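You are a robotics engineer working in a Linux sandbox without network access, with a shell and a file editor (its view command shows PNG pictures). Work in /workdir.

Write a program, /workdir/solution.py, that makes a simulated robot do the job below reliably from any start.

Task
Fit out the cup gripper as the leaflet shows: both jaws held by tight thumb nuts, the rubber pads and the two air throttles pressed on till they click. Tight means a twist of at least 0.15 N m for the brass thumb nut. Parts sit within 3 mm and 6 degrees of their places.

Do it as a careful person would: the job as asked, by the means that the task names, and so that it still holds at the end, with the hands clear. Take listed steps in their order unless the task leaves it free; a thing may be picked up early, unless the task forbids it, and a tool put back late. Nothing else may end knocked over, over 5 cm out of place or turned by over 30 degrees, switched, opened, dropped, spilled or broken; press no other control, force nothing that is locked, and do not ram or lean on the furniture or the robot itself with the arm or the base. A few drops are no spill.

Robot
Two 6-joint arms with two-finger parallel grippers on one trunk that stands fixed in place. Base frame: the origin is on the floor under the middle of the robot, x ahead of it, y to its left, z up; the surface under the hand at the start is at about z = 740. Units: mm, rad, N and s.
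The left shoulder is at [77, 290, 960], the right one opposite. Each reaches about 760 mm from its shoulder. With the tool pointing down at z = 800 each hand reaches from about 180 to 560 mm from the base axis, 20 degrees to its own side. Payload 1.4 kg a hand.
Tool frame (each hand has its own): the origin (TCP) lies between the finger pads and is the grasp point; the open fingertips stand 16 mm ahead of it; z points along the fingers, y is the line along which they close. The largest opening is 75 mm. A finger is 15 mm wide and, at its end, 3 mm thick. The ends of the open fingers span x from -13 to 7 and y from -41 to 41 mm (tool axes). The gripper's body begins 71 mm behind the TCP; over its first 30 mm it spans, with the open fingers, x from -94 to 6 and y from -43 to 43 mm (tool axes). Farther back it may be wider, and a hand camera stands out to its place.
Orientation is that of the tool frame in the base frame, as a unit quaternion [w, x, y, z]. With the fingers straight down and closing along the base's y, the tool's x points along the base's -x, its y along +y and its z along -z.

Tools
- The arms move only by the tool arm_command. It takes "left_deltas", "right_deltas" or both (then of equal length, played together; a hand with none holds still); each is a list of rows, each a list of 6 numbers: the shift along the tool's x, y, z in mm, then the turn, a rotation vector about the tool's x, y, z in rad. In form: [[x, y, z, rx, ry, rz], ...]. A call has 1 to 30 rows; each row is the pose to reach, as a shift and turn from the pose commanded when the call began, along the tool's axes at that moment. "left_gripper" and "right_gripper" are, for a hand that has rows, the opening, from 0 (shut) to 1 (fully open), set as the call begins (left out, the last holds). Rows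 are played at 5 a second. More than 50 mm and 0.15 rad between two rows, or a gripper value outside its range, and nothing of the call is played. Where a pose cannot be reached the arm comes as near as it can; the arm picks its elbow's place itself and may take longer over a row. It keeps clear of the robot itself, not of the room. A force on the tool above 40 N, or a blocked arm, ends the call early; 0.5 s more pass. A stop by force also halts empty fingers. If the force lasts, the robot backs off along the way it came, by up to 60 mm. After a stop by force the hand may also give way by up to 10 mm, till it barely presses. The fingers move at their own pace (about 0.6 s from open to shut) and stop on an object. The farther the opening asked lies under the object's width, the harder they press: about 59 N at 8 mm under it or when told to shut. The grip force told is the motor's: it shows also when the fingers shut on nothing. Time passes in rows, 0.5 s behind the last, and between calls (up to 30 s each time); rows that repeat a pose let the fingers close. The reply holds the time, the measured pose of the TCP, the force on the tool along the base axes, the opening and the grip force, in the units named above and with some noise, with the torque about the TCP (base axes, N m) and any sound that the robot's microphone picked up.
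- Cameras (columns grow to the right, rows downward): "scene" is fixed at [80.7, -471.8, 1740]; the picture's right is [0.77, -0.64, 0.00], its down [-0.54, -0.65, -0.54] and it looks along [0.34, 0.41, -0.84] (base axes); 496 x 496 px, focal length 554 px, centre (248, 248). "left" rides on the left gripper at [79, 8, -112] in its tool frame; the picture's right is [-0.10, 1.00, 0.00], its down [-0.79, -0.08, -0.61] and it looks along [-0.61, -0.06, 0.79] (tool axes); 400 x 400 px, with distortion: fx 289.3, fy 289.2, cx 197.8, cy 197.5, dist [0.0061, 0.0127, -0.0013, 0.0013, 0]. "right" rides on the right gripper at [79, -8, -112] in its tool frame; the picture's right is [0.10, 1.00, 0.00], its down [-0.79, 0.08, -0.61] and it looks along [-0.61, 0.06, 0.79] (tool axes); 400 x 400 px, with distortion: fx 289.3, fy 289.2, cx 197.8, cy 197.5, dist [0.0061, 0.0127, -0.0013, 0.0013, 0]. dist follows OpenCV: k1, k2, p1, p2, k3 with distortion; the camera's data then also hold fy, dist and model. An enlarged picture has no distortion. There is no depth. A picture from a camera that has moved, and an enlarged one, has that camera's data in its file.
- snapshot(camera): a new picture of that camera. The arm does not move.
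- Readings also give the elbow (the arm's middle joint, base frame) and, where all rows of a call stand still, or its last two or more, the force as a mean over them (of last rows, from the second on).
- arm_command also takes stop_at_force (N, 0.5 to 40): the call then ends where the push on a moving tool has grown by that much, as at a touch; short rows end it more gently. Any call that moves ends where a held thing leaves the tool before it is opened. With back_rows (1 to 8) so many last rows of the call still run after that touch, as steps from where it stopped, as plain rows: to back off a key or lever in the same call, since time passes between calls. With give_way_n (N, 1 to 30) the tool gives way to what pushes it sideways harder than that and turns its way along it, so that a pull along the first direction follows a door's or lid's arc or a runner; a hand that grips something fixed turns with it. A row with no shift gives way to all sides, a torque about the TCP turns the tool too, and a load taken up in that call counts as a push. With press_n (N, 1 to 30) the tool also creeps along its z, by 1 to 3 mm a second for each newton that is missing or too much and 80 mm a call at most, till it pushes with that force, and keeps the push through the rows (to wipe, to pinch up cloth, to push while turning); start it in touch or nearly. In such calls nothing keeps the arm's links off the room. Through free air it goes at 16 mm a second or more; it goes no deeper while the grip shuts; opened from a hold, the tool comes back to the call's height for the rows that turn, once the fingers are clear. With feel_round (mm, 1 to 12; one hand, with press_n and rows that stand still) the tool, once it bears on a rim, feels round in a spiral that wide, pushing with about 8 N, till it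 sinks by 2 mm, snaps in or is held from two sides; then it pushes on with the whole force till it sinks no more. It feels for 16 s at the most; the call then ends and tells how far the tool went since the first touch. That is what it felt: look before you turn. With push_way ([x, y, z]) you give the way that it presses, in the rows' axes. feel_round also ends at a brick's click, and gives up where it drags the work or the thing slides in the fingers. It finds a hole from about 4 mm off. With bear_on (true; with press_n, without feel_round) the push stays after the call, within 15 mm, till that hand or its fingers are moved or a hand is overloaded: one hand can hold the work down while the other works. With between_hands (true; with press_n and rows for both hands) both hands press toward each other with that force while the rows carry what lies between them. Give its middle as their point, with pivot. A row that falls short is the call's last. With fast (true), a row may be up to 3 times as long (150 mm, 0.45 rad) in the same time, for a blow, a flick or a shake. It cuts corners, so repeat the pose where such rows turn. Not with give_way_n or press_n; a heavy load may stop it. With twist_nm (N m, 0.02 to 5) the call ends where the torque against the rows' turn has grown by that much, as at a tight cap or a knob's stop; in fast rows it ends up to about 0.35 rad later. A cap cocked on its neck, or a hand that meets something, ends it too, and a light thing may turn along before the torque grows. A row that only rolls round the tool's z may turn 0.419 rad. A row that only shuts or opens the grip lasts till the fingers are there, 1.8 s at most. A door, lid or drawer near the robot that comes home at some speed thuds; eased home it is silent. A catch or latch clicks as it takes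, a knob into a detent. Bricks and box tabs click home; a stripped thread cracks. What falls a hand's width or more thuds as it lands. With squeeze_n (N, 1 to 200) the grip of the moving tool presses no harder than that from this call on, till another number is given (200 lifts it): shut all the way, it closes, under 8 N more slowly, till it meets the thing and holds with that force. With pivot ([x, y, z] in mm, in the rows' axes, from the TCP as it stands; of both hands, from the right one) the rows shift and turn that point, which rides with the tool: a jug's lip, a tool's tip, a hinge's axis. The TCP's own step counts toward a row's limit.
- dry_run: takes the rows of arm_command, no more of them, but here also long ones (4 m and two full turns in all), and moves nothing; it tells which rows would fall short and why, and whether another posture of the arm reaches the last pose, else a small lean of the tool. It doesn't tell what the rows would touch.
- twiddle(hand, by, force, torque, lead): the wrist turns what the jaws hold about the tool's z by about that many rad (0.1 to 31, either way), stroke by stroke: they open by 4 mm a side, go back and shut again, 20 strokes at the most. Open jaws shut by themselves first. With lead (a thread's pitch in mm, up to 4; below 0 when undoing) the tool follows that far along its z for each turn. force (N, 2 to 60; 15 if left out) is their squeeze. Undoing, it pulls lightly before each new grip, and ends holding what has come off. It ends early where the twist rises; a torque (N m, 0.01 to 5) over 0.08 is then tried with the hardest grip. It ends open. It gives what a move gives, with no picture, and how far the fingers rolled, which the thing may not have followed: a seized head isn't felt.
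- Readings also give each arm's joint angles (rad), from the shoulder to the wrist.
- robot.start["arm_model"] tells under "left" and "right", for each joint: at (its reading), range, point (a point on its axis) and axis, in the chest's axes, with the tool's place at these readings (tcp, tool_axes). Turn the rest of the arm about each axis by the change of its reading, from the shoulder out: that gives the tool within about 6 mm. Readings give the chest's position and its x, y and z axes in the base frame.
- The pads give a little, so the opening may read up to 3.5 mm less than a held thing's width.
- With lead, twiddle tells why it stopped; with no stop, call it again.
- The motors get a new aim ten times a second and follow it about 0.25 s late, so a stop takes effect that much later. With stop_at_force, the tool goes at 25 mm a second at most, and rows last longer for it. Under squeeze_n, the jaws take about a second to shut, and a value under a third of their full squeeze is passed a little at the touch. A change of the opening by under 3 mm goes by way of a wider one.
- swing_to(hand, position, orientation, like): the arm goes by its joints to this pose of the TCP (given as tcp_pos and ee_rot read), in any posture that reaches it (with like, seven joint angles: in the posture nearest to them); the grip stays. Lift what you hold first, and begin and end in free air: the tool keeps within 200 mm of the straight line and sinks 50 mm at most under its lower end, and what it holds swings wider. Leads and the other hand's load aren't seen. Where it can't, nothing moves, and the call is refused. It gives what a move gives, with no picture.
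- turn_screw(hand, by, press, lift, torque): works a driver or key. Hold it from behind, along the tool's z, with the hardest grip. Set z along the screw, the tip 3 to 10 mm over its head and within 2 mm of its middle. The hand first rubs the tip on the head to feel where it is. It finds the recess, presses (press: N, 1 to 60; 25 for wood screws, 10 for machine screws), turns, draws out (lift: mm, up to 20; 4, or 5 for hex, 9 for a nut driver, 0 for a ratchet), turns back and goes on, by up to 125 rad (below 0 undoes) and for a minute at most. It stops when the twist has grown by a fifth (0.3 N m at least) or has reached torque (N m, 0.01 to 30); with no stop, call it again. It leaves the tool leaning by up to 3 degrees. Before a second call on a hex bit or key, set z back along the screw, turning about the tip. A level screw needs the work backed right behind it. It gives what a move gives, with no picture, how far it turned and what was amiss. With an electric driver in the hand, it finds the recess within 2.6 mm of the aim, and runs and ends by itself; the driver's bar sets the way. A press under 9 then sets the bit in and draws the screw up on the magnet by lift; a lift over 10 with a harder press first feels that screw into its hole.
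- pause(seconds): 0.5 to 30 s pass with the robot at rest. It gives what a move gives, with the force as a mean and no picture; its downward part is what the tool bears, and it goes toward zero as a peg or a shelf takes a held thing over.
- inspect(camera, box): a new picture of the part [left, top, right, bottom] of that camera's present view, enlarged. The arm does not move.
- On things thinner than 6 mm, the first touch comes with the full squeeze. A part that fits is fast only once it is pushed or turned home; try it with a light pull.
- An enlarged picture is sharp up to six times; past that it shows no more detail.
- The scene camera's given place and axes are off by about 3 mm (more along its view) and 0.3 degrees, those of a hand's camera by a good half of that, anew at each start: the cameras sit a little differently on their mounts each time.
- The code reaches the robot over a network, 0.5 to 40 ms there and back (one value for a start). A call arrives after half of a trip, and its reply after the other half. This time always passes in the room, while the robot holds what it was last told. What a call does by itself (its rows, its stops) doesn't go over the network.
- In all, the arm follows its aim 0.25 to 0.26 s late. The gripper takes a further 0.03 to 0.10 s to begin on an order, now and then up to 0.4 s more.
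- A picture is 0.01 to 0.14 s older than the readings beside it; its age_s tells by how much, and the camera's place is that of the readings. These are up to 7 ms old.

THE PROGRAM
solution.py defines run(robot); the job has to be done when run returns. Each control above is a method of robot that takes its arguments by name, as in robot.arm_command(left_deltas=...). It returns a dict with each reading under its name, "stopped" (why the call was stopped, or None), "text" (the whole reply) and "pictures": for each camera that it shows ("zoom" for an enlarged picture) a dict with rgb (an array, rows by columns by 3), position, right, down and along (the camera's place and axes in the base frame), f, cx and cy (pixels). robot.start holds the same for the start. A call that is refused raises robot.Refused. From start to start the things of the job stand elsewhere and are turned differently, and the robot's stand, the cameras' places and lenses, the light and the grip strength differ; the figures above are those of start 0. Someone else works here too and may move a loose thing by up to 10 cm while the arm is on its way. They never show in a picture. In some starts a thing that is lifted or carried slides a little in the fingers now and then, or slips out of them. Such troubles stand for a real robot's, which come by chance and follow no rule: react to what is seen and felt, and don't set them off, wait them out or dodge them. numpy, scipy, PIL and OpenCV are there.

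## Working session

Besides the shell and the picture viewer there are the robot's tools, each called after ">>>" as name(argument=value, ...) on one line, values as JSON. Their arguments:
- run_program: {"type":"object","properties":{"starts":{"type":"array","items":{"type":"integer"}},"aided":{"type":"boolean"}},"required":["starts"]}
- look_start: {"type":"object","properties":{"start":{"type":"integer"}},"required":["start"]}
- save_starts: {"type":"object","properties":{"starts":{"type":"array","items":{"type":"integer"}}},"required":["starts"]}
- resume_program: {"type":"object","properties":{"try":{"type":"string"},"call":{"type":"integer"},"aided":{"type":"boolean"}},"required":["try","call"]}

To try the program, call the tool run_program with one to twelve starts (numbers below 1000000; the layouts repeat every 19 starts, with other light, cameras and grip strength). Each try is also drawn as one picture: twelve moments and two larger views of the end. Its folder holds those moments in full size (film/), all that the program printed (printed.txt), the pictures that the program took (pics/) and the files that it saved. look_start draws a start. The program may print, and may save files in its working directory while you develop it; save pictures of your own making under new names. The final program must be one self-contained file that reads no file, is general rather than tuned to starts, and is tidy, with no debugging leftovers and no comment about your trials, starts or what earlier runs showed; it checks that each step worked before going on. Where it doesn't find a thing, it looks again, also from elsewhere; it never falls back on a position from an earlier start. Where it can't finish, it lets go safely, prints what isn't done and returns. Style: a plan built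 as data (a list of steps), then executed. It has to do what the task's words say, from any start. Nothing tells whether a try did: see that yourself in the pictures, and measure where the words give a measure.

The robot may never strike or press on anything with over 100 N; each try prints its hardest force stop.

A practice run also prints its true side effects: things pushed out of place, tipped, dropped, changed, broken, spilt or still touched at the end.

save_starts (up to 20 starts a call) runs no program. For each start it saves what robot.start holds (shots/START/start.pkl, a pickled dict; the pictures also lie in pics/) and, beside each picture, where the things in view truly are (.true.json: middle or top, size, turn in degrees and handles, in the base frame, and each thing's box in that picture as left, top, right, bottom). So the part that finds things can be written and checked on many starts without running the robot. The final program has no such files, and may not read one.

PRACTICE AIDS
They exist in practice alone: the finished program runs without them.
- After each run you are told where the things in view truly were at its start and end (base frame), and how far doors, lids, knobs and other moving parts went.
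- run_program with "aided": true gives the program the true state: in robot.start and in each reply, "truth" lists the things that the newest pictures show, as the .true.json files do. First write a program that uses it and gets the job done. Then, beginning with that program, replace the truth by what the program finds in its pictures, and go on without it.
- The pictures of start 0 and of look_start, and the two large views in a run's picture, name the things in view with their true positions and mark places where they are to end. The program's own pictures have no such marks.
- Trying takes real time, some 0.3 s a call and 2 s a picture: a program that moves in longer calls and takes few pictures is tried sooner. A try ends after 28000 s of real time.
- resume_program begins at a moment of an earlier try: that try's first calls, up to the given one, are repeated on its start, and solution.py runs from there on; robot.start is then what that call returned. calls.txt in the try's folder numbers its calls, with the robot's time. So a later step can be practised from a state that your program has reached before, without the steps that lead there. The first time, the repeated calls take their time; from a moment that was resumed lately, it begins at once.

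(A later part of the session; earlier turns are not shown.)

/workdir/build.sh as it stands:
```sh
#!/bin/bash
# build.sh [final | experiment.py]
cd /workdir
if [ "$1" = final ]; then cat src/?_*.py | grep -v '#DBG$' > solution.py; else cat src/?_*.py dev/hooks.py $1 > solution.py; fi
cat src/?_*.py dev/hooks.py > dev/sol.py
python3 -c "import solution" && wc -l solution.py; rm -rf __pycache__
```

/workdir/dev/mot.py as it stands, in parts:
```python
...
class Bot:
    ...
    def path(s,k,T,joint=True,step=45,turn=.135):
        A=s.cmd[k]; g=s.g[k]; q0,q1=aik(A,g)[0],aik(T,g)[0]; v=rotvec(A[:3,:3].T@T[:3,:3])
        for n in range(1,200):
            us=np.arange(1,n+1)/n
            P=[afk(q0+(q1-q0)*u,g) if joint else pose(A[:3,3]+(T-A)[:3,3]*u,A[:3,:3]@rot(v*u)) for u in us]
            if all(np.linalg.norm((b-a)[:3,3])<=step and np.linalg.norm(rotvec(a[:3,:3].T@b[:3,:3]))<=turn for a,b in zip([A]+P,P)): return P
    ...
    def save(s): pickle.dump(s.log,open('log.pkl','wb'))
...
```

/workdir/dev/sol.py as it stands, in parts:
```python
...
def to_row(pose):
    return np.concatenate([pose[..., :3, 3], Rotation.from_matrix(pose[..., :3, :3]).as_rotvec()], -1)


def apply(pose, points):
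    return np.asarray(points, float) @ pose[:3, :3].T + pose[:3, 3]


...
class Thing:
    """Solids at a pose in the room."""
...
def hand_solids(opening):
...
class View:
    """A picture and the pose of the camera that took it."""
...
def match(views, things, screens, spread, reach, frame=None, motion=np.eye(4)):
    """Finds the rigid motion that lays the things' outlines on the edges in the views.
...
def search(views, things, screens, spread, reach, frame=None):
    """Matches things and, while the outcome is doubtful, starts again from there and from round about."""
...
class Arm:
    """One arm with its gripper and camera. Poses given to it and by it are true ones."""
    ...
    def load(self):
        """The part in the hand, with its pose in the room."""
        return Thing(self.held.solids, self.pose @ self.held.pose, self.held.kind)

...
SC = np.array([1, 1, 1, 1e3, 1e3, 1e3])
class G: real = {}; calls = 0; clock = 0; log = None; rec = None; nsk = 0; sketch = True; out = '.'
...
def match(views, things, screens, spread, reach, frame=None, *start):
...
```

>>> run_program(starts=[51,52,53,54,55,56,57,58,59,60,61,62])

```text
start 51: the program ran to its end; ended at 956 s after 597 calls; force stops 0; side effects: none; picture: runs/031_start51/film.png
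truly, at the start (base frame, mm): left gripper jaw middle [366.0, -70.0, 755.0], turned -36.0 degrees; right gripper jaw middle [573.0, 212.0, 755.0], turned 97.0 degrees; brass thumb nut middle [501.0, -149.0, 747.0], turned -1.0 degrees; brass thumb nut middle [454.0, -437.0, 747.0], turned -143.0 degrees; rubber grip pad middle [424.0, 274.0, 752.0], turned -152.0 degrees; rubber grip pad middle [317.0, 253.0, 752.0], turned 174.0 degrees; rubber grip pad middle [662.0, 330.0, 752.0], turned 125.0 degrees; blue air throttle middle [533.0, -343.0, 757.0], turned -122.0 degrees; red air throttle middle [671.0, -212.0, 757.0], turned 79.0 degrees
truly, at the end (base frame, mm): left gripper jaw middle [528.0, 59.0, 821.0], turned -90.0 degrees; right gripper jaw middle [529.0, -19.0, 821.0], turned -90.0 degrees; brass thumb nut middle [588.0, -13.0, 827.0], turned -113.0 degrees; rubber grip pad middle [474.0, -19.0, 833.0], turned -171.0 degrees; rubber grip pad middle [473.0, 59.0, 833.0], turned -137.0 degrees; rubber grip pad middle [524.0, 63.0, 833.0], turned 96.0 degrees; rubber grip pad middle [524.0, -23.0, 833.0], turned 168.0 degrees; red air throttle middle [640.0, -13.0, 820.0], turned 104.0 degrees
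The cup gripper is fitted out.

start 52: the program ran to its end; ended at 1029 s after 632 calls; force stops 0; side effects: none; picture: runs/031_start52/film.png
truly, at the start (base frame, mm): left gripper jaw middle [519.0, -156.0, 755.0], turned 14.0 degrees; right gripper jaw middle [413.0, 97.0, 755.0], turned 37.0 degrees; brass thumb nut middle [519.0, -304.0, 747.0], turned 107.0 degrees; brass thumb nut middle [435.0, -411.0, 747.0], turned -84.0 degrees; rubber grip pad middle [408.0, 233.0, 752.0], turned 84.0 degrees; rubber grip pad middle [585.0, 289.0, 752.0], turned 60.0 degrees; rubber grip pad middle [583.0, 337.0, 752.0], turned -6.0 degrees; rubber grip pad middle [676.0, 259.0, 752.0], turned 109.0 degrees; blue air throttle middle [646.0, -335.0, 757.0], turned -117.0 degrees; red air throttle middle [532.0, -262.0, 757.0], turned -31.0 degrees
truly, at the end (base frame, mm): left gripper jaw middle [528.0, 59.0, 821.0], turned -90.0 degrees; right gripper jaw middle [528.0, -19.0, 821.0], turned -90.0 degrees; brass thumb nut middle [588.0, 53.0, 827.0], turned -96.0 degrees; brass thumb nut middle [588.0, -13.0, 827.0], turned -6.0 degrees; rubber grip pad middle [524.0, -23.0, 833.0], turned 63.0 degrees; rubber grip pad middle [524.0, 63.0, 833.0], turned 29.0 degrees; rubber grip pad middle [473.0, 59.0, 833.0], turned -27.0 degrees; rubber grip pad middle [473.0, -19.0, 833.0], turned 71.0 degrees; blue air throttle middle [640.0, 53.0, 820.0], turned -62.0 degrees; red air throttle middle [640.0, -13.0, 820.0], turned -8.0 degrees
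The cup gripper is fitted out.

start 53: the program ran to its end; ended at 1067 s after 646 calls; force stops 0; side effects: none; picture: runs/031_start53/film.png
truly, at the start (base frame, mm): left gripper jaw middle [524.0, -127.0, 755.0], turned 100.0 degrees; right gripper jaw middle [419.0, 160.0, 755.0], turned -17.0 degrees; brass thumb nut middle [520.0, -226.0, 747.0], turned -170.0 degrees; brass thumb nut middle [365.0, -276.0, 747.0], turned -135.0 degrees; rubber grip pad middle [423.0, 376.0, 752.0], turned 108.0 degrees; rubber grip pad middle [339.0, 261.0, 752.0], turned 177.0 degrees; rubber grip pad middle [677.0, 434.0, 752.0], turned 140.0 degrees; rubber grip pad middle [659.0, 261.0, 752.0], turned 174.0 degrees; blue air throttle middle [533.0, -360.0, 757.0], turned 45.0 degrees; red air throttle middle [482.0, -287.0, 757.0], turned 135.0 degrees
truly, at the end (base frame, mm): left gripper jaw middle [528.0, 59.0, 821.0], turned -90.0 degrees; right gripper jaw middle [528.0, -18.0, 821.0], turned -90.0 degrees; brass thumb nut middle [588.0, 53.0, 827.0], turned -125.0 degrees; brass thumb nut middle [588.0, -13.0, 827.0], turned 173.0 degrees; rubber grip pad middle [524.0, 63.0, 833.0], turned 75.0 degrees; rubber grip pad middle [473.0, -19.0, 833.0], turned -156.0 degrees; rubber grip pad middle [473.0, 59.0, 833.0], turned 100.0 degrees; rubber grip pad middle [524.0, -22.0, 833.0], turned 137.0 degrees; blue air throttle middle [640.0, 53.0, 820.0], turned 103.0 degrees; red air throttle middle [640.0, -13.0, 820.0], turned -172.0 degrees
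The cup gripper is fitted out.

start 54: the program ran to its end; ended at 1069 s after 664 calls; force stops 0; side effects: none; picture: runs/031_start54/film.png
truly, at the start (base frame, mm): left gripper jaw middle [378.0, -126.0, 755.0], turned -63.0 degrees; right gripper jaw middle [547.0, 161.0, 755.0], turned 81.0 degrees; brass thumb nut middle [501.0, -286.0, 747.0], turned 120.0 degrees; brass thumb nut middle [315.0, -289.0, 747.0], turned 103.0 degrees; rubber grip pad middle [392.0, 410.0, 752.0], turned 7.0 degrees; rubber grip pad middle [549.0, 250.0, 752.0], turned -8.0 degrees; rubber grip pad middle [640.0, 218.0, 752.0], turned 178.0 degrees; rubber grip pad middle [705.0, 207.0, 752.0], turned 73.0 degrees; blue air throttle middle [520.0, -391.0, 757.0], turned -30.0 degrees; red air throttle middle [622.0, -241.0, 757.0], turned 173.0 degrees
truly, at the end (base frame, mm): left gripper jaw middle [529.0, 58.0, 821.0], turned -90.0 degrees; right gripper jaw middle [528.0, -19.0, 821.0], turned -90.0 degrees; brass thumb nut middle [588.0, 53.0, 827.0], turned 150.0 degrees; brass thumb nut middle [588.0, -13.0, 827.0], turned 133.0 degrees; rubber grip pad middle [473.0, 59.0, 833.0], turned -18.0 degrees; rubber grip pad middle [473.0, -19.0, 833.0], turned -31.0 degrees; rubber grip pad middle [524.0, -23.0, 833.0], turned 154.0 degrees; rubber grip pad middle [524.0, 62.0, 833.0], turned 41.0 degrees; blue air throttle middle [640.0, 53.0, 820.0], turned 33.0 degrees; red air throttle middle [640.0, -13.0, 820.0], turned -168.0 degrees
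Setback: the thumb nut has slipped out of the fingers
The cup gripper is fitted out.

start 55: the program ran to its end; ended at 929 s after 579 calls; force stops 0; side effects: none; picture: runs/031_start55/film.png
truly, at the start (base frame, mm): left gripper jaw middle [407.0, -145.0, 755.0], turned -88.0 degrees; right gripper jaw middle [389.0, 102.0, 755.0], turned -128.0 degrees; brass thumb nut middle [455.0, -365.0, 747.0], turned -160.0 degrees; brass thumb nut middle [375.0, -391.0, 747.0], turned -177.0 degrees; rubber grip pad middle [347.0, 295.0, 752.0], turned -14.0 degrees; rubber grip pad middle [501.0, 167.0, 752.0], turned -46.0 degrees; rubber grip pad middle [458.0, 279.0, 752.0], turned 79.0 degrees; rubber grip pad middle [642.0, 221.0, 752.0], turned -77.0 degrees; blue air throttle middle [589.0, -311.0, 757.0], turned -127.0 degrees; red air throttle middle [566.0, -173.0, 757.0], turned -97.0 degrees
truly, at the end (base frame, mm): left gripper jaw middle [529.0, 8.0, 821.0], turned -90.0 degrees; right gripper jaw middle [528.0, -69.0, 821.0], turned -90.0 degrees; brass thumb nut middle [588.0, -63.0, 827.0], turned -166.0 degrees; rubber grip pad middle [474.0, 8.0, 833.0], turned -13.0 degrees; rubber grip pad middle [524.0, -72.0, 833.0], turned -71.0 degrees; rubber grip pad middle [524.0, 12.0, 833.0], turned 48.0 degrees; rubber grip pad middle [473.0, -69.0, 833.0], turned -117.0 degrees; blue air throttle middle [640.0, 3.0, 820.0], turned -66.0 degrees; red air throttle middle [640.0, -63.0, 820.0], turned -77.0 degrees
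The cup gripper is fitted out.

start 56: the program ran to its end; ended at 1023 s after 609 calls; force stops 0; side effects: none; picture: runs/031_start56/film.png
truly, at the start (base frame, mm): left gripper jaw middle [447.0, -158.0, 755.0], turned 153.0 degrees; right gripper jaw middle [453.0, 125.0, 755.0], turned -55.0 degrees; brass thumb nut middle [358.0, -253.0, 747.0], turned 9.0 degrees; brass thumb nut middle [543.0, -300.0, 747.0], turned 91.0 degrees; rubber grip pad middle [427.0, 383.0, 752.0], turned 132.0 degrees; rubber grip pad middle [337.0, 251.0, 752.0], turned -169.0 degrees; rubber grip pad middle [622.0, 331.0, 752.0], turned 117.0 degrees; blue air throttle middle [585.0, -324.0, 757.0], turned 4.0 degrees; red air throttle middle [525.0, -388.0, 757.0], turned 141.0 degrees
truly, at the end (base frame, mm): left gripper jaw middle [528.0, 59.0, 821.0], turned -90.0 degrees; right gripper jaw middle [528.0, -19.0, 821.0], turned -90.0 degrees; brass thumb nut middle [588.0, -13.0, 827.0], turned 114.0 degrees; brass thumb nut middle [588.0, 53.0, 827.0], turned 119.0 degrees; rubber grip pad middle [473.0, 59.0, 833.0], turned 102.0 degrees; rubber grip pad middle [524.0, 63.0, 833.0], turned -164.0 degrees; rubber grip pad middle [473.0, -19.0, 833.0], turned 89.0 degrees; blue air throttle middle [640.0, 53.0, 820.0], turned 46.0 degrees; red air throttle middle [640.0, -13.0, 820.0], turned -172.0 degrees
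The cup gripper is fitted out.

start 57: the program ran to its end; ended at 990 s after 620 calls; force stops 0; side effects: none; picture: runs/031_start57/film.png
truly, at the start (base frame, mm): left gripper jaw middle [423.0, -113.0, 755.0], turned -101.0 degrees; right gripper jaw middle [410.0, 144.0, 755.0], turned 75.0 degrees; brass thumb nut middle [451.0, -280.0, 747.0], turned 2.0 degrees; brass thumb nut middle [475.0, -397.0, 747.0], turned 121.0 degrees; rubber grip pad middle [436.0, 208.0, 752.0], turned -123.0 degrees; rubber grip pad middle [483.0, 233.0, 752.0], turned -88.0 degrees; rubber grip pad middle [589.0, 288.0, 752.0], turned 114.0 degrees; blue air throttle middle [556.0, -444.0, 757.0], turned -81.0 degrees; red air throttle middle [629.0, -151.0, 757.0], turned -8.0 degrees
truly, at the end (base frame, mm): left gripper jaw middle [528.0, 59.0, 821.0], turned -90.0 degrees; right gripper jaw middle [528.0, -19.0, 821.0], turned -90.0 degrees; brass thumb nut middle [588.0, 53.0, 827.0], turned 0.0 degrees; brass thumb nut middle [588.0, -13.0, 827.0], turned 172.0 degrees; rubber grip pad middle [473.0, 59.0, 833.0], turned -118.0 degrees; rubber grip pad middle [524.0, -23.0, 833.0], turned -148.0 degrees; rubber grip pad middle [473.0, -19.0, 833.0], turned -103.0 degrees; rubber grip pad middle [524.0, 63.0, 833.0], turned 89.0 degrees; blue air throttle middle [640.0, 53.0, 820.0], turned -2.0 degrees; red air throttle middle [640.0, -13.0, 820.0], turned 12.0 degrees
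The cup gripper is fitted out.

start 58: the program ran to its end; ended at 931 s after 587 calls; force stops 0; side effects: none; picture: runs/031_start58/film.png
truly, at the start (base frame, mm): left gripper jaw middle [367.0, -23.0, 755.0], turned -131.0 degrees; right gripper jaw middle [350.0, 128.0, 755.0], turned -175.0 degrees; brass thumb nut middle [557.0, -77.0, 747.0], turned 163.0 degrees; brass thumb nut middle [464.0, -162.0, 747.0], turned 153.0 degrees; rubber grip pad middle [482.0, 351.0, 752.0], turned 4.0 degrees; rubber grip pad middle [555.0, 205.0, 752.0], turned -83.0 degrees; rubber grip pad middle [507.0, 287.0, 752.0], turned -52.0 degrees; rubber grip pad middle [601.0, 230.0, 752.0], turned 147.0 degrees; blue air throttle middle [493.0, -254.0, 757.0], turned 172.0 degrees; red air throttle middle [692.0, -177.0, 757.0], turned 103.0 degrees
truly, at the end (base frame, mm): left gripper jaw middle [528.0, 109.0, 821.0], turned -90.0 degrees; right gripper jaw middle [529.0, 32.0, 821.0], turned -90.0 degrees; brass thumb nut middle [588.0, 103.0, 827.0], turned -178.0 degrees; brass thumb nut middle [588.0, 37.0, 827.0], turned 176.0 degrees; rubber grip pad middle [473.0, 109.0, 833.0], turned 7.0 degrees; rubber grip pad middle [524.0, 28.0, 833.0], turned -106.0 degrees; rubber grip pad middle [524.0, 113.0, 833.0], turned -69.0 degrees; rubber grip pad middle [473.0, 31.0, 833.0], turned 129.0 degrees; blue air throttle middle [640.0, 103.0, 820.0], turned -132.0 degrees; red air throttle middle [640.0, 37.0, 820.0], turned 127.0 degrees
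The cup gripper is fitted out.

start 59: the program ran to its end; ended at 960 s after 592 calls; force stops 0; side effects: none; picture: runs/031_start59/film.png
truly, at the start (base frame, mm): left gripper jaw middle [374.0, -43.0, 755.0], turned 54.0 degrees; right gripper jaw middle [412.0, 218.0, 755.0], turned -42.0 degrees; brass thumb nut middle [528.0, -119.0, 747.0], turned -177.0 degrees; brass thumb nut middle [387.0, -245.0, 747.0], turned 110.0 degrees; rubber grip pad middle [429.0, 316.0, 752.0], turned -95.0 degrees; rubber grip pad middle [497.0, 346.0, 752.0], turned -66.0 degrees; rubber grip pad middle [486.0, 529.0, 752.0], turned -44.0 degrees; rubber grip pad middle [619.0, 301.0, 752.0], turned 54.0 degrees; blue air throttle middle [429.0, -195.0, 757.0], turned -174.0 degrees; red air throttle middle [399.0, -150.0, 757.0], turned -116.0 degrees
truly, at the end (base frame, mm): left gripper jaw middle [528.0, 109.0, 821.0], turned -90.0 degrees; right gripper jaw middle [529.0, 31.0, 821.0], turned -90.0 degrees; brass thumb nut middle [588.0, 103.0, 827.0], turned -131.0 degrees; brass thumb nut middle [588.0, 37.0, 827.0], turned 144.0 degrees; rubber grip pad middle [474.0, 31.0, 833.0], turned -113.0 degrees; rubber grip pad middle [524.0, 113.0, 833.0], turned -89.0 degrees; rubber grip pad middle [473.0, 109.0, 833.0], turned -76.0 degrees; rubber grip pad middle [525.0, 27.0, 833.0], turned 29.0 degrees; blue air throttle middle [640.0, 103.0, 820.0], turned -138.0 degrees; red air throttle middle [640.0, 37.0, 820.0], turned -61.0 degrees
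Setback: the place of the thumb nut is out of reach with this grip
The cup gripper is fitted out.

start 60: the program ran to its end; ended at 2295 s after 1431 calls; force stops 1, the hardest at 40 N; side effects: none; picture: runs/031_start60/film.png
truly, at the start (base frame, mm): left gripper jaw middle [513.0, -176.0, 755.0], turned 85.0 degrees; right gripper jaw middle [619.0, 181.0, 755.0], turned 117.0 degrees; brass thumb nut middle [533.0, -298.0, 747.0], turned 63.0 degrees; brass thumb nut middle [449.0, -249.0, 747.0], turned 172.0 degrees; rubber grip pad middle [375.0, 396.0, 752.0], turned 160.0 degrees; rubber grip pad middle [430.0, 326.0, 752.0], turned 67.0 degrees; rubber grip pad middle [566.0, 367.0, 752.0], turned 28.0 degrees; rubber grip pad middle [690.0, 311.0, 752.0], turned 67.0 degrees; blue air throttle middle [485.0, -374.0, 757.0], turned 99.0 degrees; red air throttle middle [765.0, -229.0, 757.0], turned 17.0 degrees
truly, at the end (base frame, mm): left gripper jaw middle [579.0, 59.0, 821.0], turned -90.0 degrees; right gripper jaw middle [579.0, -15.0, 821.0], turned -94.0 degrees; brass thumb nut middle [638.0, -13.0, 827.0], turned 37.0 degrees; brass thumb nut middle [638.0, 53.0, 827.0], turned -161.0 degrees; rubber grip pad middle [523.0, 59.0, 833.0], turned 131.0 degrees; rubber grip pad middle [574.0, 63.0, 833.0], turned 39.0 degrees; rubber grip pad middle [524.0, -12.0, 833.0], turned -8.0 degrees; rubber grip pad middle [574.0, -19.0, 833.0], turned 22.0 degrees; blue air throttle middle [690.0, 53.0, 820.0], turned 149.0 degrees; red air throttle middle [429.0, 163.0, 757.0], turned 81.0 degrees
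Setback: stopped in row 9 (left hand): the force on the tool passed its limit at 40 N (the readings are from after the stop); the commanded pose is now the measured one
Setback: the rubber pad has come off its click again
Setback: the red throttle does not go on
Setback: the red throttle does not go on
Setback: the red throttle does not go on
Setback: the red throttle does not go on
Setback: the red throttle does not go on
Setback: the red throttle does not go on
Setback: the red throttle does not go on
Setback: the red throttle does not go on
Setback: the red throttle does not go on
Not done: red throttle

start 61: the program ran to its end; ended at 908 s after 569 calls; force stops 0; side effects: none; picture: runs/031_start61/film.png
truly, at the start (base frame, mm): left gripper jaw middle [326.0, 41.0, 755.0], turned 153.0 degrees; right gripper jaw middle [477.0, 247.0, 755.0], turned 111.0 degrees; brass thumb nut middle [422.0, -74.0, 747.0], turned 12.0 degrees; brass thumb nut middle [295.0, -110.0, 747.0], turned 124.0 degrees; rubber grip pad middle [373.0, 371.0, 752.0], turned -171.0 degrees; rubber grip pad middle [533.0, 397.0, 752.0], turned -88.0 degrees; rubber grip pad middle [504.0, 351.0, 752.0], turned -139.0 degrees; rubber grip pad middle [578.0, 339.0, 752.0], turned -73.0 degrees; blue air throttle middle [667.0, -293.0, 757.0], turned 162.0 degrees; red air throttle middle [557.0, -170.0, 757.0], turned 117.0 degrees
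truly, at the end (base frame, mm): left gripper jaw middle [528.0, 159.0, 821.0], turned -90.0 degrees; right gripper jaw middle [529.0, 82.0, 821.0], turned -90.0 degrees; brass thumb nut middle [588.0, 153.0, 827.0], turned 58.0 degrees; brass thumb nut middle [588.0, 87.0, 827.0], turned -163.0 degrees; rubber grip pad middle [473.0, 159.0, 833.0], turned 177.0 degrees; rubber grip pad middle [524.0, 162.0, 833.0], turned -109.0 degrees; rubber grip pad middle [474.0, 82.0, 833.0], turned -180.0 degrees; rubber grip pad middle [524.0, 78.0, 833.0], turned -107.0 degrees; blue air throttle middle [640.0, 153.0, 820.0], turned -137.0 degrees; red air throttle middle [640.0, 87.0, 820.0], turned 169.0 degrees
Setback: left hand out of reach, approached as far as the arm can
The cup gripper is fitted out.

start 62: the program ran to its end; ended at 928 s after 581 calls; force stops 0; side effects: none; picture: runs/031_start62/film.png
truly, at the start (base frame, mm): left gripper jaw middle [429.0, -68.0, 755.0], turned -160.0 degrees; right gripper jaw middle [343.0, 197.0, 755.0], turned 28.0 degrees; brass thumb nut middle [439.0, -204.0, 747.0], turned -23.0 degrees; brass thumb nut middle [440.0, -312.0, 747.0], turned -23.0 degrees; rubber grip pad middle [481.0, 288.0, 752.0], turned -14.0 degrees; rubber grip pad middle [433.0, 209.0, 752.0], turned 39.0 degrees; rubber grip pad middle [602.0, 286.0, 752.0], turned 4.0 degrees; rubber grip pad middle [525.0, 270.0, 752.0], turned -128.0 degrees; blue air throttle middle [506.0, -280.0, 757.0], turned -76.0 degrees; red air throttle middle [556.0, -167.0, 757.0], turned 122.0 degrees
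truly, at the end (base frame, mm): left gripper jaw middle [528.0, 58.0, 821.0], turned -90.0 degrees; right gripper jaw middle [528.0, -19.0, 821.0], turned -90.0 degrees; brass thumb nut middle [588.0, 53.0, 827.0], turned 19.0 degrees; brass thumb nut middle [588.0, -13.0, 827.0], turned 52.0 degrees; rubber grip pad middle [524.0, 62.0, 833.0], turned -32.0 degrees; rubber grip pad middle [473.0, 59.0, 833.0], turned 55.0 degrees; rubber grip pad middle [473.0, -19.0, 833.0], turned -23.0 degrees; rubber grip pad middle [524.0, -23.0, 833.0], turned -135.0 degrees; blue air throttle middle [640.0, 53.0, 820.0], turned -25.0 degrees; red air throttle middle [640.0, -13.0, 820.0], turned 138.0 degrees
The cup gripper is fitted out.
```

```bash
cd /workdir; cp solution.py dev/solution_run31.py; python3 - <<'E'
from PIL import Image
im=Image.new('RGB',(1500,1000))
for i,s in enumerate((51,55,56,60)):
    import glob
    f=sorted(glob.glob(f'runs/031_start{s}/film/*'))
    if i==0: print(f)
    a=Image.open(f'runs/031_start{s}/film.png').crop((120,600,520,1000)).resize((500,500),Image.LANCZOS)
    im.paste(a,((i%3)*500,(i//3)*500))
im.save('/tmp/a.png')
E
ls runs/031_start60; ls runs/031_start60/pics | wc -l; head -5 runs/031_start60/calls.txt | cut -c1-200; grep -n -i "stop" runs/031_start60/calls.txt | cut -c1-200 | head
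```

```text
['runs/031_start51/film/00_0s.png', 'runs/031_start51/film/01_38s.png', 'runs/031_start51/film/02_79s.png', 'runs/031_start51/film/03_109s.png', 'runs/031_start51/film/04_160s.png', 'runs/031_start51/film/05_223s.png', 'runs/031_start51/film/06_321s.png', 'runs/031_start51/film/07_444s.png', 'runs/031_start51/film/08_618s.png', 'runs/031_start51/film/09_723s.png', 'runs/031_start51/film/10_846s.png', 'runs/031_start51/film/11_956s.png']
calls.txt
film
film.png
pics
printed.txt
solution.py
1178
1 0.8 s arm_command
2 1.5 s swing_to
3 4.2 s arm_command
4 4.9 s arm_command
5 5.7 s swing_to
```

View /tmp/a.png

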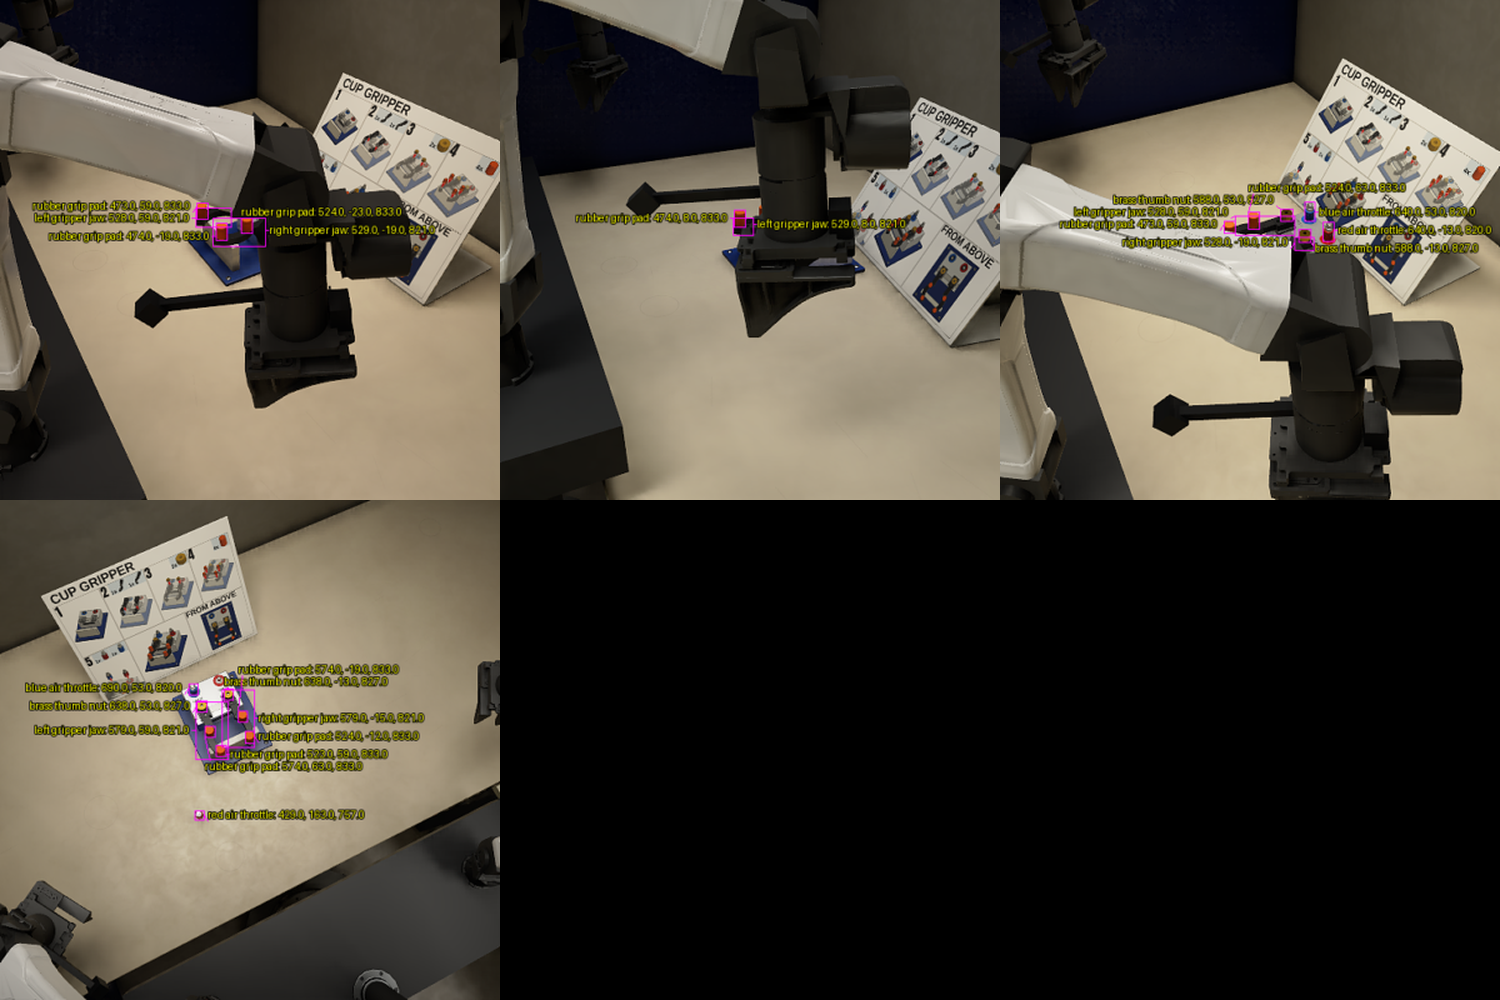

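```bash
cd /workdir && ls runs/031_start51/pics | tail -8; cat > dev/last.py <<'E'
# last.py run starts... : the last whole hand-camera view of each try
import sys,glob,re
from PIL import Image,ImageDraw
run=int(sys.argv[1]); S=sys.argv[2:] or sorted((d.split('start')[1] for d in glob.glob(f'/workdir/runs/{run:03d}_*')),key=int)
n=min(4,len(S)); W=400; im=Image.new('RGB',(W*n,W*((len(S)+n-1)//n)))
for i,s in enumerate(S):
    f=sorted(glob.glob(f'/workdir/runs/{run:03d}_start{s}/pics/*zoom*.png'),key=lambda p:int(re.search(r'pics/(\d+)',p)[1]))
    a=Image.open(f[-2]).convert('RGB').rotate(180).resize((W,W),Image.LANCZOS).point(lambda v:int(255*(v/255)**.75)); ImageDraw.Draw(a).text((5,5),s,fill=(0,255,0)); im.paste(a,((i%n)*W,(i//n)*W))
im.save('/tmp/a.png')
E
python3 dev/last.py 31 51 55 56 60
```

```text
639_zoom.json
639_zoom.png
640_zoom.json
640_zoom.png
645_zoom.json
645_zoom.png
646_zoom.json
646_zoom.png
```

View /tmp/a.png

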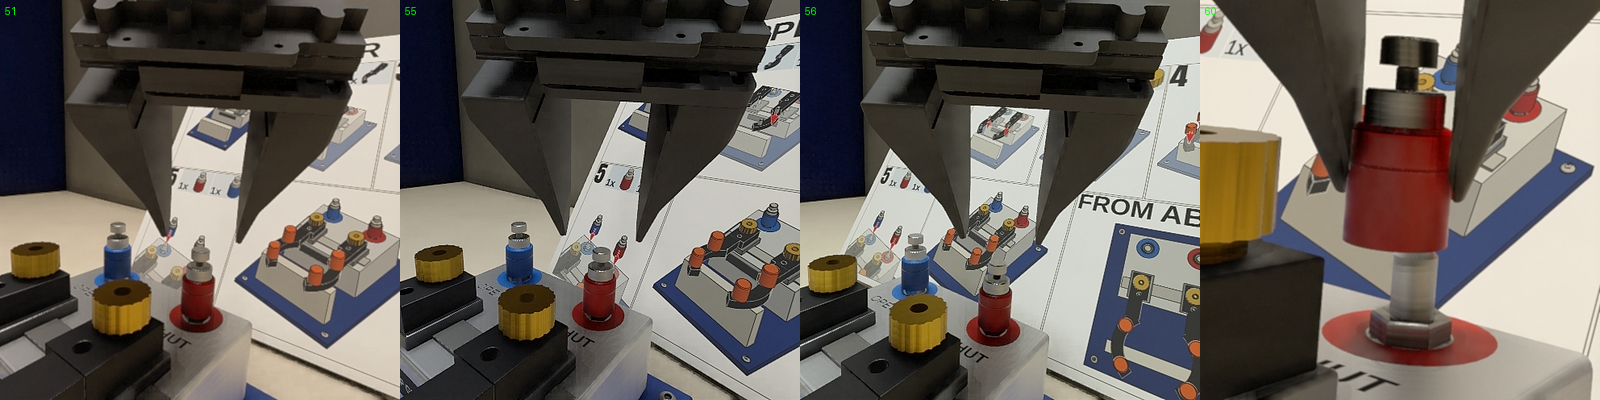

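```bash
cd /workdir && grep -n swing_to runs/031_start60/calls.txt; ls runs/031_start60/pics | grep png | sed 's/_.*png//' | sort -n | awk '$1>440 && $1<760' | tr '\n' ' '; cat runs/031_start60/pics/$(ls runs/031_start60/pics | grep json | sed -n 100p); ls runs/031_start60/pics | grep -v zoom | head
```

```text
2:2 1.5 s swing_to
5:5 5.7 s swing_to
156:156 220.7 s swing_to
462 463 491 492 629 630 634 635 637 640 642 645 647 648 650 651 656 657 659 660 662 664 666 669 671 672 674 675 681 682 689 690 692 693 700 701 704 705 706 708 710 713 716 717 719 720 722 723 728 729 731 732 734 736 739 741 742 744 745 750 751 755 756 758 {"position": [416.4, 218.6, 986.2], "right": [0.304, 0.9504, 0.0652], "down": [0.5295, -0.2255, 0.8178], "along": [0.792, -0.2141, -0.5717], "f": 290.9, "cx": 198.3, "cy": 196.9, "age_s": 0.042}000_left.json
000_left.png
000_right.json
000_right.png
000_scene.json
000_scene.png
```

```bash
cd /workdir && cat > dev/cs.py <<'E'
# cs.py run start ncol size ids... : contact sheet of pics
import sys,glob
from PIL import Image,ImageDraw
run,s,n,W=map(int,sys.argv[1:5]); S=sys.argv[5:]
im=Image.new('RGB',(W*n,W*((len(S)+n-1)//n)))
for i,k in enumerate(S):
    f=glob.glob(f'/workdir/runs/{run:03d}_start{s}/pics/{int(k):03d}_*.png')
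    if not f: continue
    a=Image.open(f[0]).convert('RGB').rotate(180).resize((W,W),Image.LANCZOS).point(lambda v:int(255*(v/255)**.75)); ImageDraw.Draw(a).text((5,5),k,fill=(0,255,0)); im.paste(a,((i%n)*W,(i//n)*W))
im.save('/tmp/a.png')
E
python3 dev/cs.py 31 60 6 260 629 644 647 650 651 656 671 674 675 681 682 689 690 692 693 700 701 716
```

```text
(no output)
```

View /tmp/a.png

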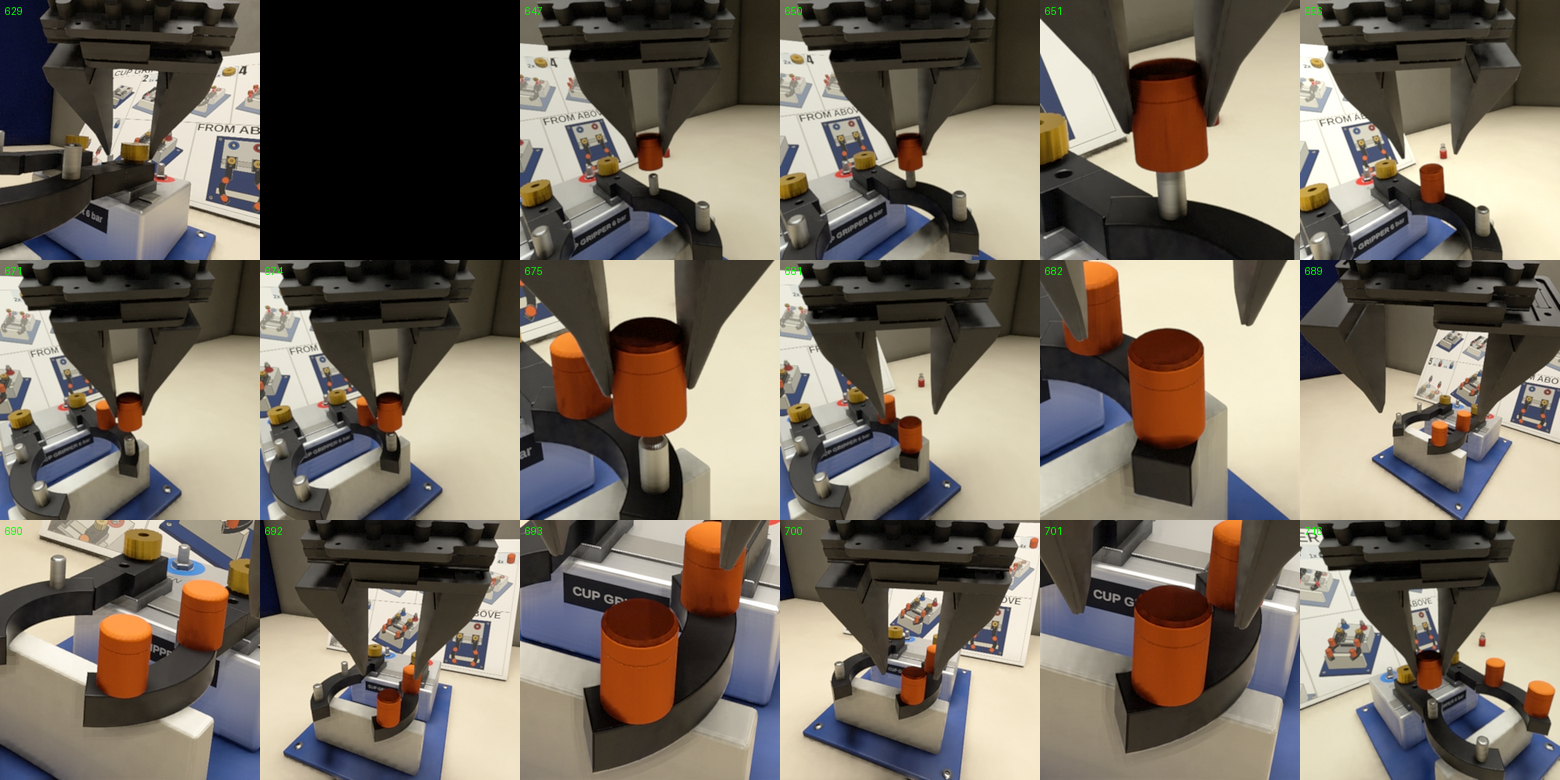

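```bash
cd /workdir && python3 dev/cs.py 31 60 4 400 491 629 492 630; awk '$1>=380 && $1<=540' runs/031_start60/calls.txt | awk '{printf "%s%.1f ", ($4=="inspect"?"i"$1":":""), $2-t; t=$2}'
```

```text
617.4 1.6 2.5 i383:0.0 i384:0.1 4.3 0.7 i387:0.0 i388:0.0 3.3 4.5 2.5 4.3 2.6 4.3 2.5 4.3 2.6 4.4 2.5 4.3 2.5 4.3 2.7 4.3 2.5 4.3 2.5 4.4 2.5 4.3 2.5 3.7 0.8 i414:0.0 i415:0.0 3.3 4.4 2.5 4.3 2.5 4.3 2.5 4.4 2.6 4.3 2.5 4.3 2.5 4.4 2.5 4.3 2.5 4.3 2.5 4.3 2.6 4.3 2.6 3.7 0.7 i441:0.0 i442:0.0 2.4 0.7 0.7 0.7 0.7 0.9 0.8 1.2 3.7 0.9 0.8 0.8 0.7 0.7 0.7 0.8 0.9 3.8 0.9 0.7 0.8 0.7 0.7 0.8 0.7 0.9 3.7 0.9 0.7 0.7 0.8 0.7 0.7 0.7 0.9 3.8 0.9 0.8 0.7 0.8 0.9 0.7 0.7 0.9 3.7 0.9 0.8 0.7 0.7 0.7 0.8 0.7 1.0 3.7 0.9 0.7 0.7 0.8 0.7 0.7 0.8 0.9 3.8 0.9 0.7 0.7 0.7 0.7 0.9 0.9 0.9 3.7 0.9 0.7 0.8 0.7 0.7 0.9 0.7 0.9 3.7 1.0 0.7 0.7 0.7 0.7 0.8 0.7 0.9 3.7 0.9 0.7 0.8 0.7 0.7 0.7 0.9 0.9 
```

View /tmp/a.png

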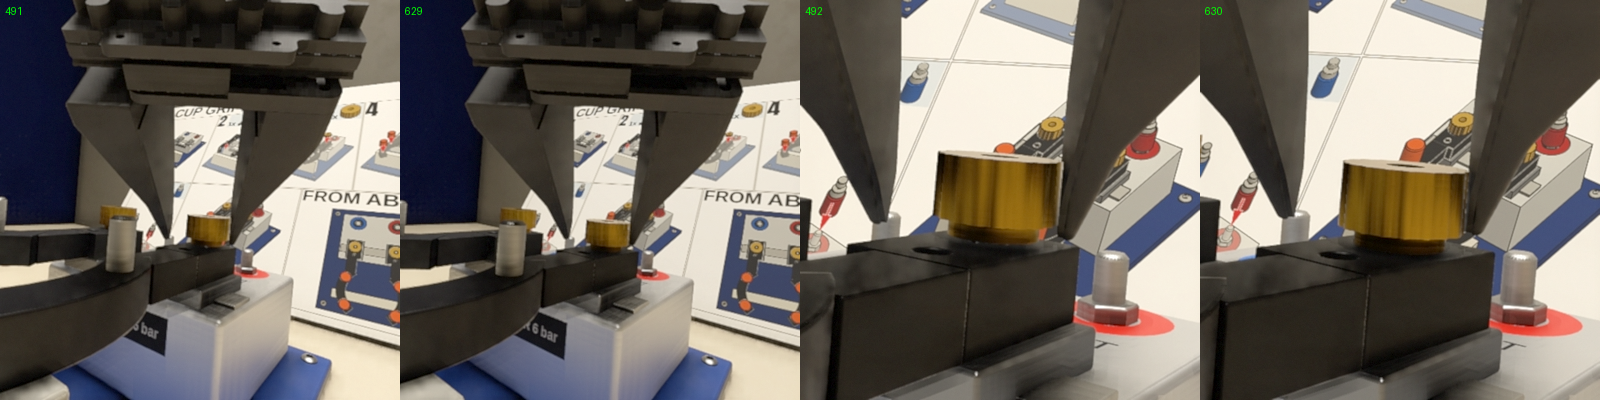

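>>> save_starts(starts=[60])

```text
shots/60: start.pkl, pics/000_scene.true.json, pics/000_right.true.json, pics/000_left.true.json
```

```bash
cd /workdir && ls runs/031_start60/pics | grep png | sort -n | head -30 | tr '\n' ' '; for i in 0 1 2 3; do :; done; grep -h fingers runs/030*/notes.txt | cut -c1-120
```

```text
000_left.png 000_right.png 000_scene.png 008_zoom.png 009_zoom.png 012_zoom.png 014_zoom.png 017_zoom.png 018_zoom.png 019_zoom.png 020_zoom.png 021_zoom.png 024_zoom.png 025_zoom.png 026_zoom.png 028_zoom.png 029_zoom.png 030_zoom.png 031_zoom.png 034_zoom.png 035_zoom.png 039_zoom.png 040_zoom.png 042_zoom.png 045_zoom.png 046_zoom.png 048_zoom.png 051_zoom.png 052_zoom.png 053_zoom.png [7 8s] fingers right 0.97 [ 2.02 -2.55 -0.57 -0.   -0.    0.  ]
[34 36s] fingers left 0.94 [-3.12 -2.2  -1.74  0.   -0.01  0.  ]
[7 7s] fingers right 0.97 [ 0.46 -1.81  0.29  0.   -0.   -0.  ]
[32 32s] fingers left 0.977 [ 0.88  1.73 -1.89 -0.   -0.   -0.  ]
[7 8s] fingers right 0.871 [-2.01 -0.06  1.61  0.   -0.   -0.  ]
[41 38s] fingers left 0.992 [ 0.11  0.57 -1.59 -0.   -0.    0.  ]
[7 7s] fingers right 0.992 [-0.72 -1.5   2.41  0.   -0.    0.  ]
[40 36s] fingers left 0.97 [ 0.71  0.19 -2.79 -0.   -0.   -0.  ]
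[90 108s] SETBACK the left jaw has slipped out of the fingers [('carry_out', 1701), ('seat_jaw', 1470), ('bring', 1428),
[7 8s] fingers right 0.977 [ 3.23  1.11  0.02 -0.   -0.    0.  ]
[31 35s] fingers left 0.962 [ 5.72  1.35 -2.52  0.   -0.   -0.  ]
[7 8s] fingers right 0.947 [-0.35  1.53  1.43 -0.   -0.    0.  ]
[32 33s] fingers left 0.992 [ 2.99 -1.06 -1.63  0.   -0.   -0.  ]
[7 8s] fingers right 0.932 [-1.51 -1.02 -0.85  0.   -0.   -0.  ]
[36 37s] fingers left 0.985 [-0.45 -2.06  0.61 -0.   -0.    0.  ]
[7 8s] fingers right 0.773 [-0.22 -0.96  0.16  0.   -0.   -0.  ]
[39 38s] fingers left 0.992 [-2.16 -1.11  2.52 -0.   -0.    0.  ]
[7 8s] fingers right 0.948 [-0.61 -1.12 -3.97 -0.   -0.    0.  ]
[36 35s] fingers left 0.969 [-0.16 -1.62  1.8   0.   -0.    0.  ]
[7 8s] fingers right 0.915 [-1.66  1.47  2.95  0.   -0.   -0.  ]
[39 38s] fingers left 1.0 [-0.8   0.04  0.38 -0.   -0.   -0.  ]
[7 8s] fingers right 0.977 [-2.22 -0.41  2.78  0.   -0.   -0.  ]
[36 34s] fingers left 0.992 [ 0.26 -0.2   0.    0.   -0.   -0.  ]
[7 8s] fingers right 0.931 [ 0.46  0.79  1.83  0.   -0.    0.  ]
[33 35s] fingers left 0.985 [-3.27  0.91  1.13 -0.   -0.    0.  ]
```

```bash
cd /workdir && cat > /tmp/f1.py <<'E'
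import sys; sys.path.insert(0,'/workdir/dev')
import sol,json
from sol import *
from PIL import Image
G.log=sys.stdout; G.out='/tmp/o'; os.system('rm -rf /tmp/o; mkdir /tmp/o')
class R: start=pickle.load(open('/workdir/shots/60/start.pkl','rb'))
a=Arm(R,'right',[])
def pic(k):
    p=json.load(open(f'/workdir/runs/031_start60/pics/{k:03d}_zoom.json')); p['rgb']=np.array(Image.open(f'/workdir/runs/031_start60/pics/{k:03d}_zoom.png').convert('RGB')); return p
for k,w in ((8,74.8),(9,74.8),(12,74.8),(14,74.8),(17,74.8),(24,74.8),(491,30.4)):
    G.calls=k
    v=View(pic(k),a.mount); m=match([v],[Thing(hand_solids(w),np.eye(4))],[],(3,3,3,.004,.004,.004),6); print(k,round(m.quality,2),m.count,to_row(m.motion)*SC, apply(m.motion,(0,0,9.5))-(0,0,9.5))
import glob
F=sorted(glob.glob('/tmp/o/sk/*')); cv2.imwrite('/tmp/a.png',np.hstack([cv2.imread(F[i]) for i in (0,3,6)]))
E
python3 /tmp/f1.py
```

```text
8 0.99 132 [-0.35  1.26  0.57  0.47 -4.18  0.98] [-0.39  1.26  0.57]
9 0.99 132 [-0.35  1.27  0.58  0.33 -4.27  1.06] [-0.39  1.27  0.58]
12 0.98 132 [-0.39  1.26  0.61  0.14 -4.77  0.42] [-0.43  1.25  0.61]
14 0.91 132 [-0.36  1.27  0.6   0.45 -4.44  0.55] [-0.4   1.26  0.6 ]
17 0.91 132 [-0.36  1.23  0.51 -1.18 -4.97 -1.13] [-0.41  1.24  0.51]
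24 0.98 132 [-0.38  1.26  0.55 -0.63 -5.24 -0.12] [-0.43  1.27  0.55]
491 0.97 132 [-0.76  1.29  1.43 -0.41 -4.08 -0.37] [-0.8   1.3   1.43]
```

View /tmp/a.png

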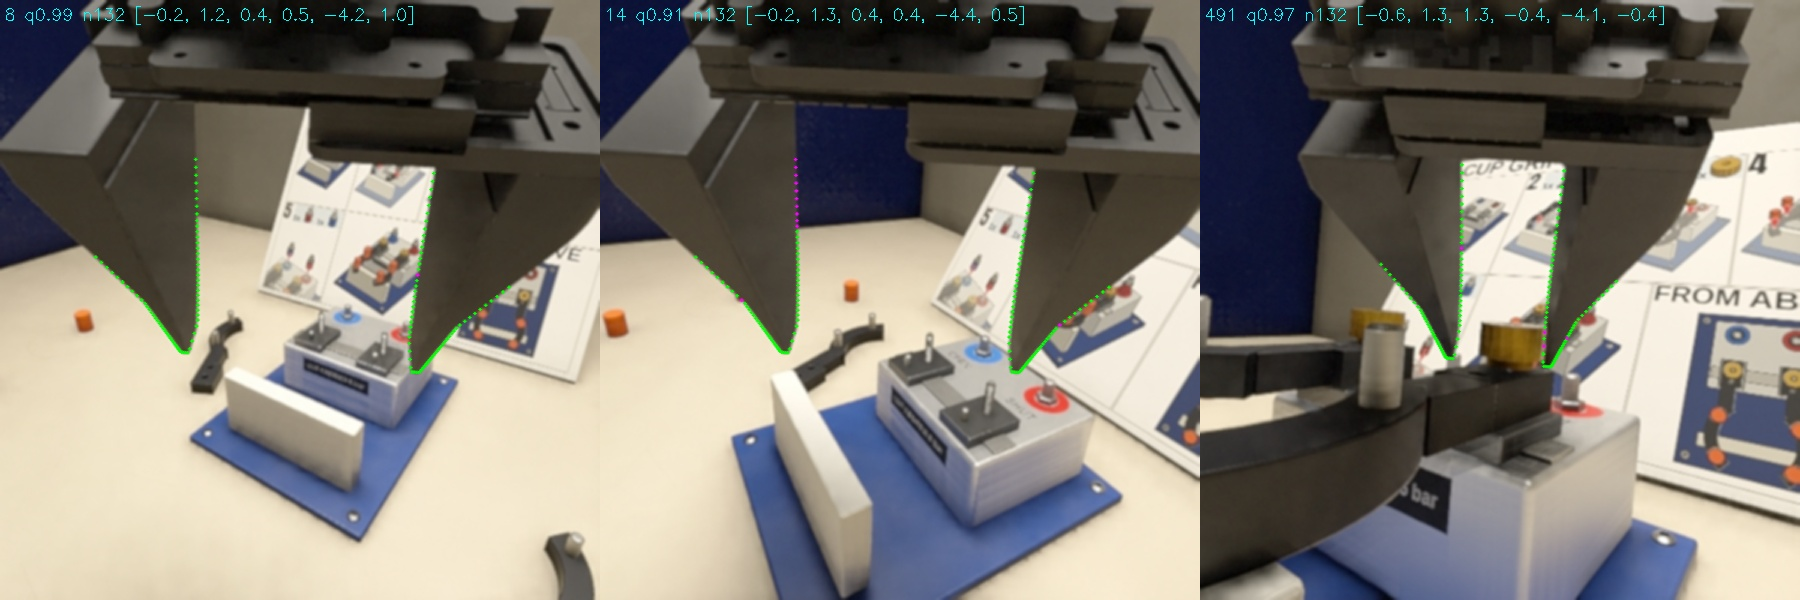

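```bash
cd /workdir && ./build.sh
```

```text
1780 solution.py
```

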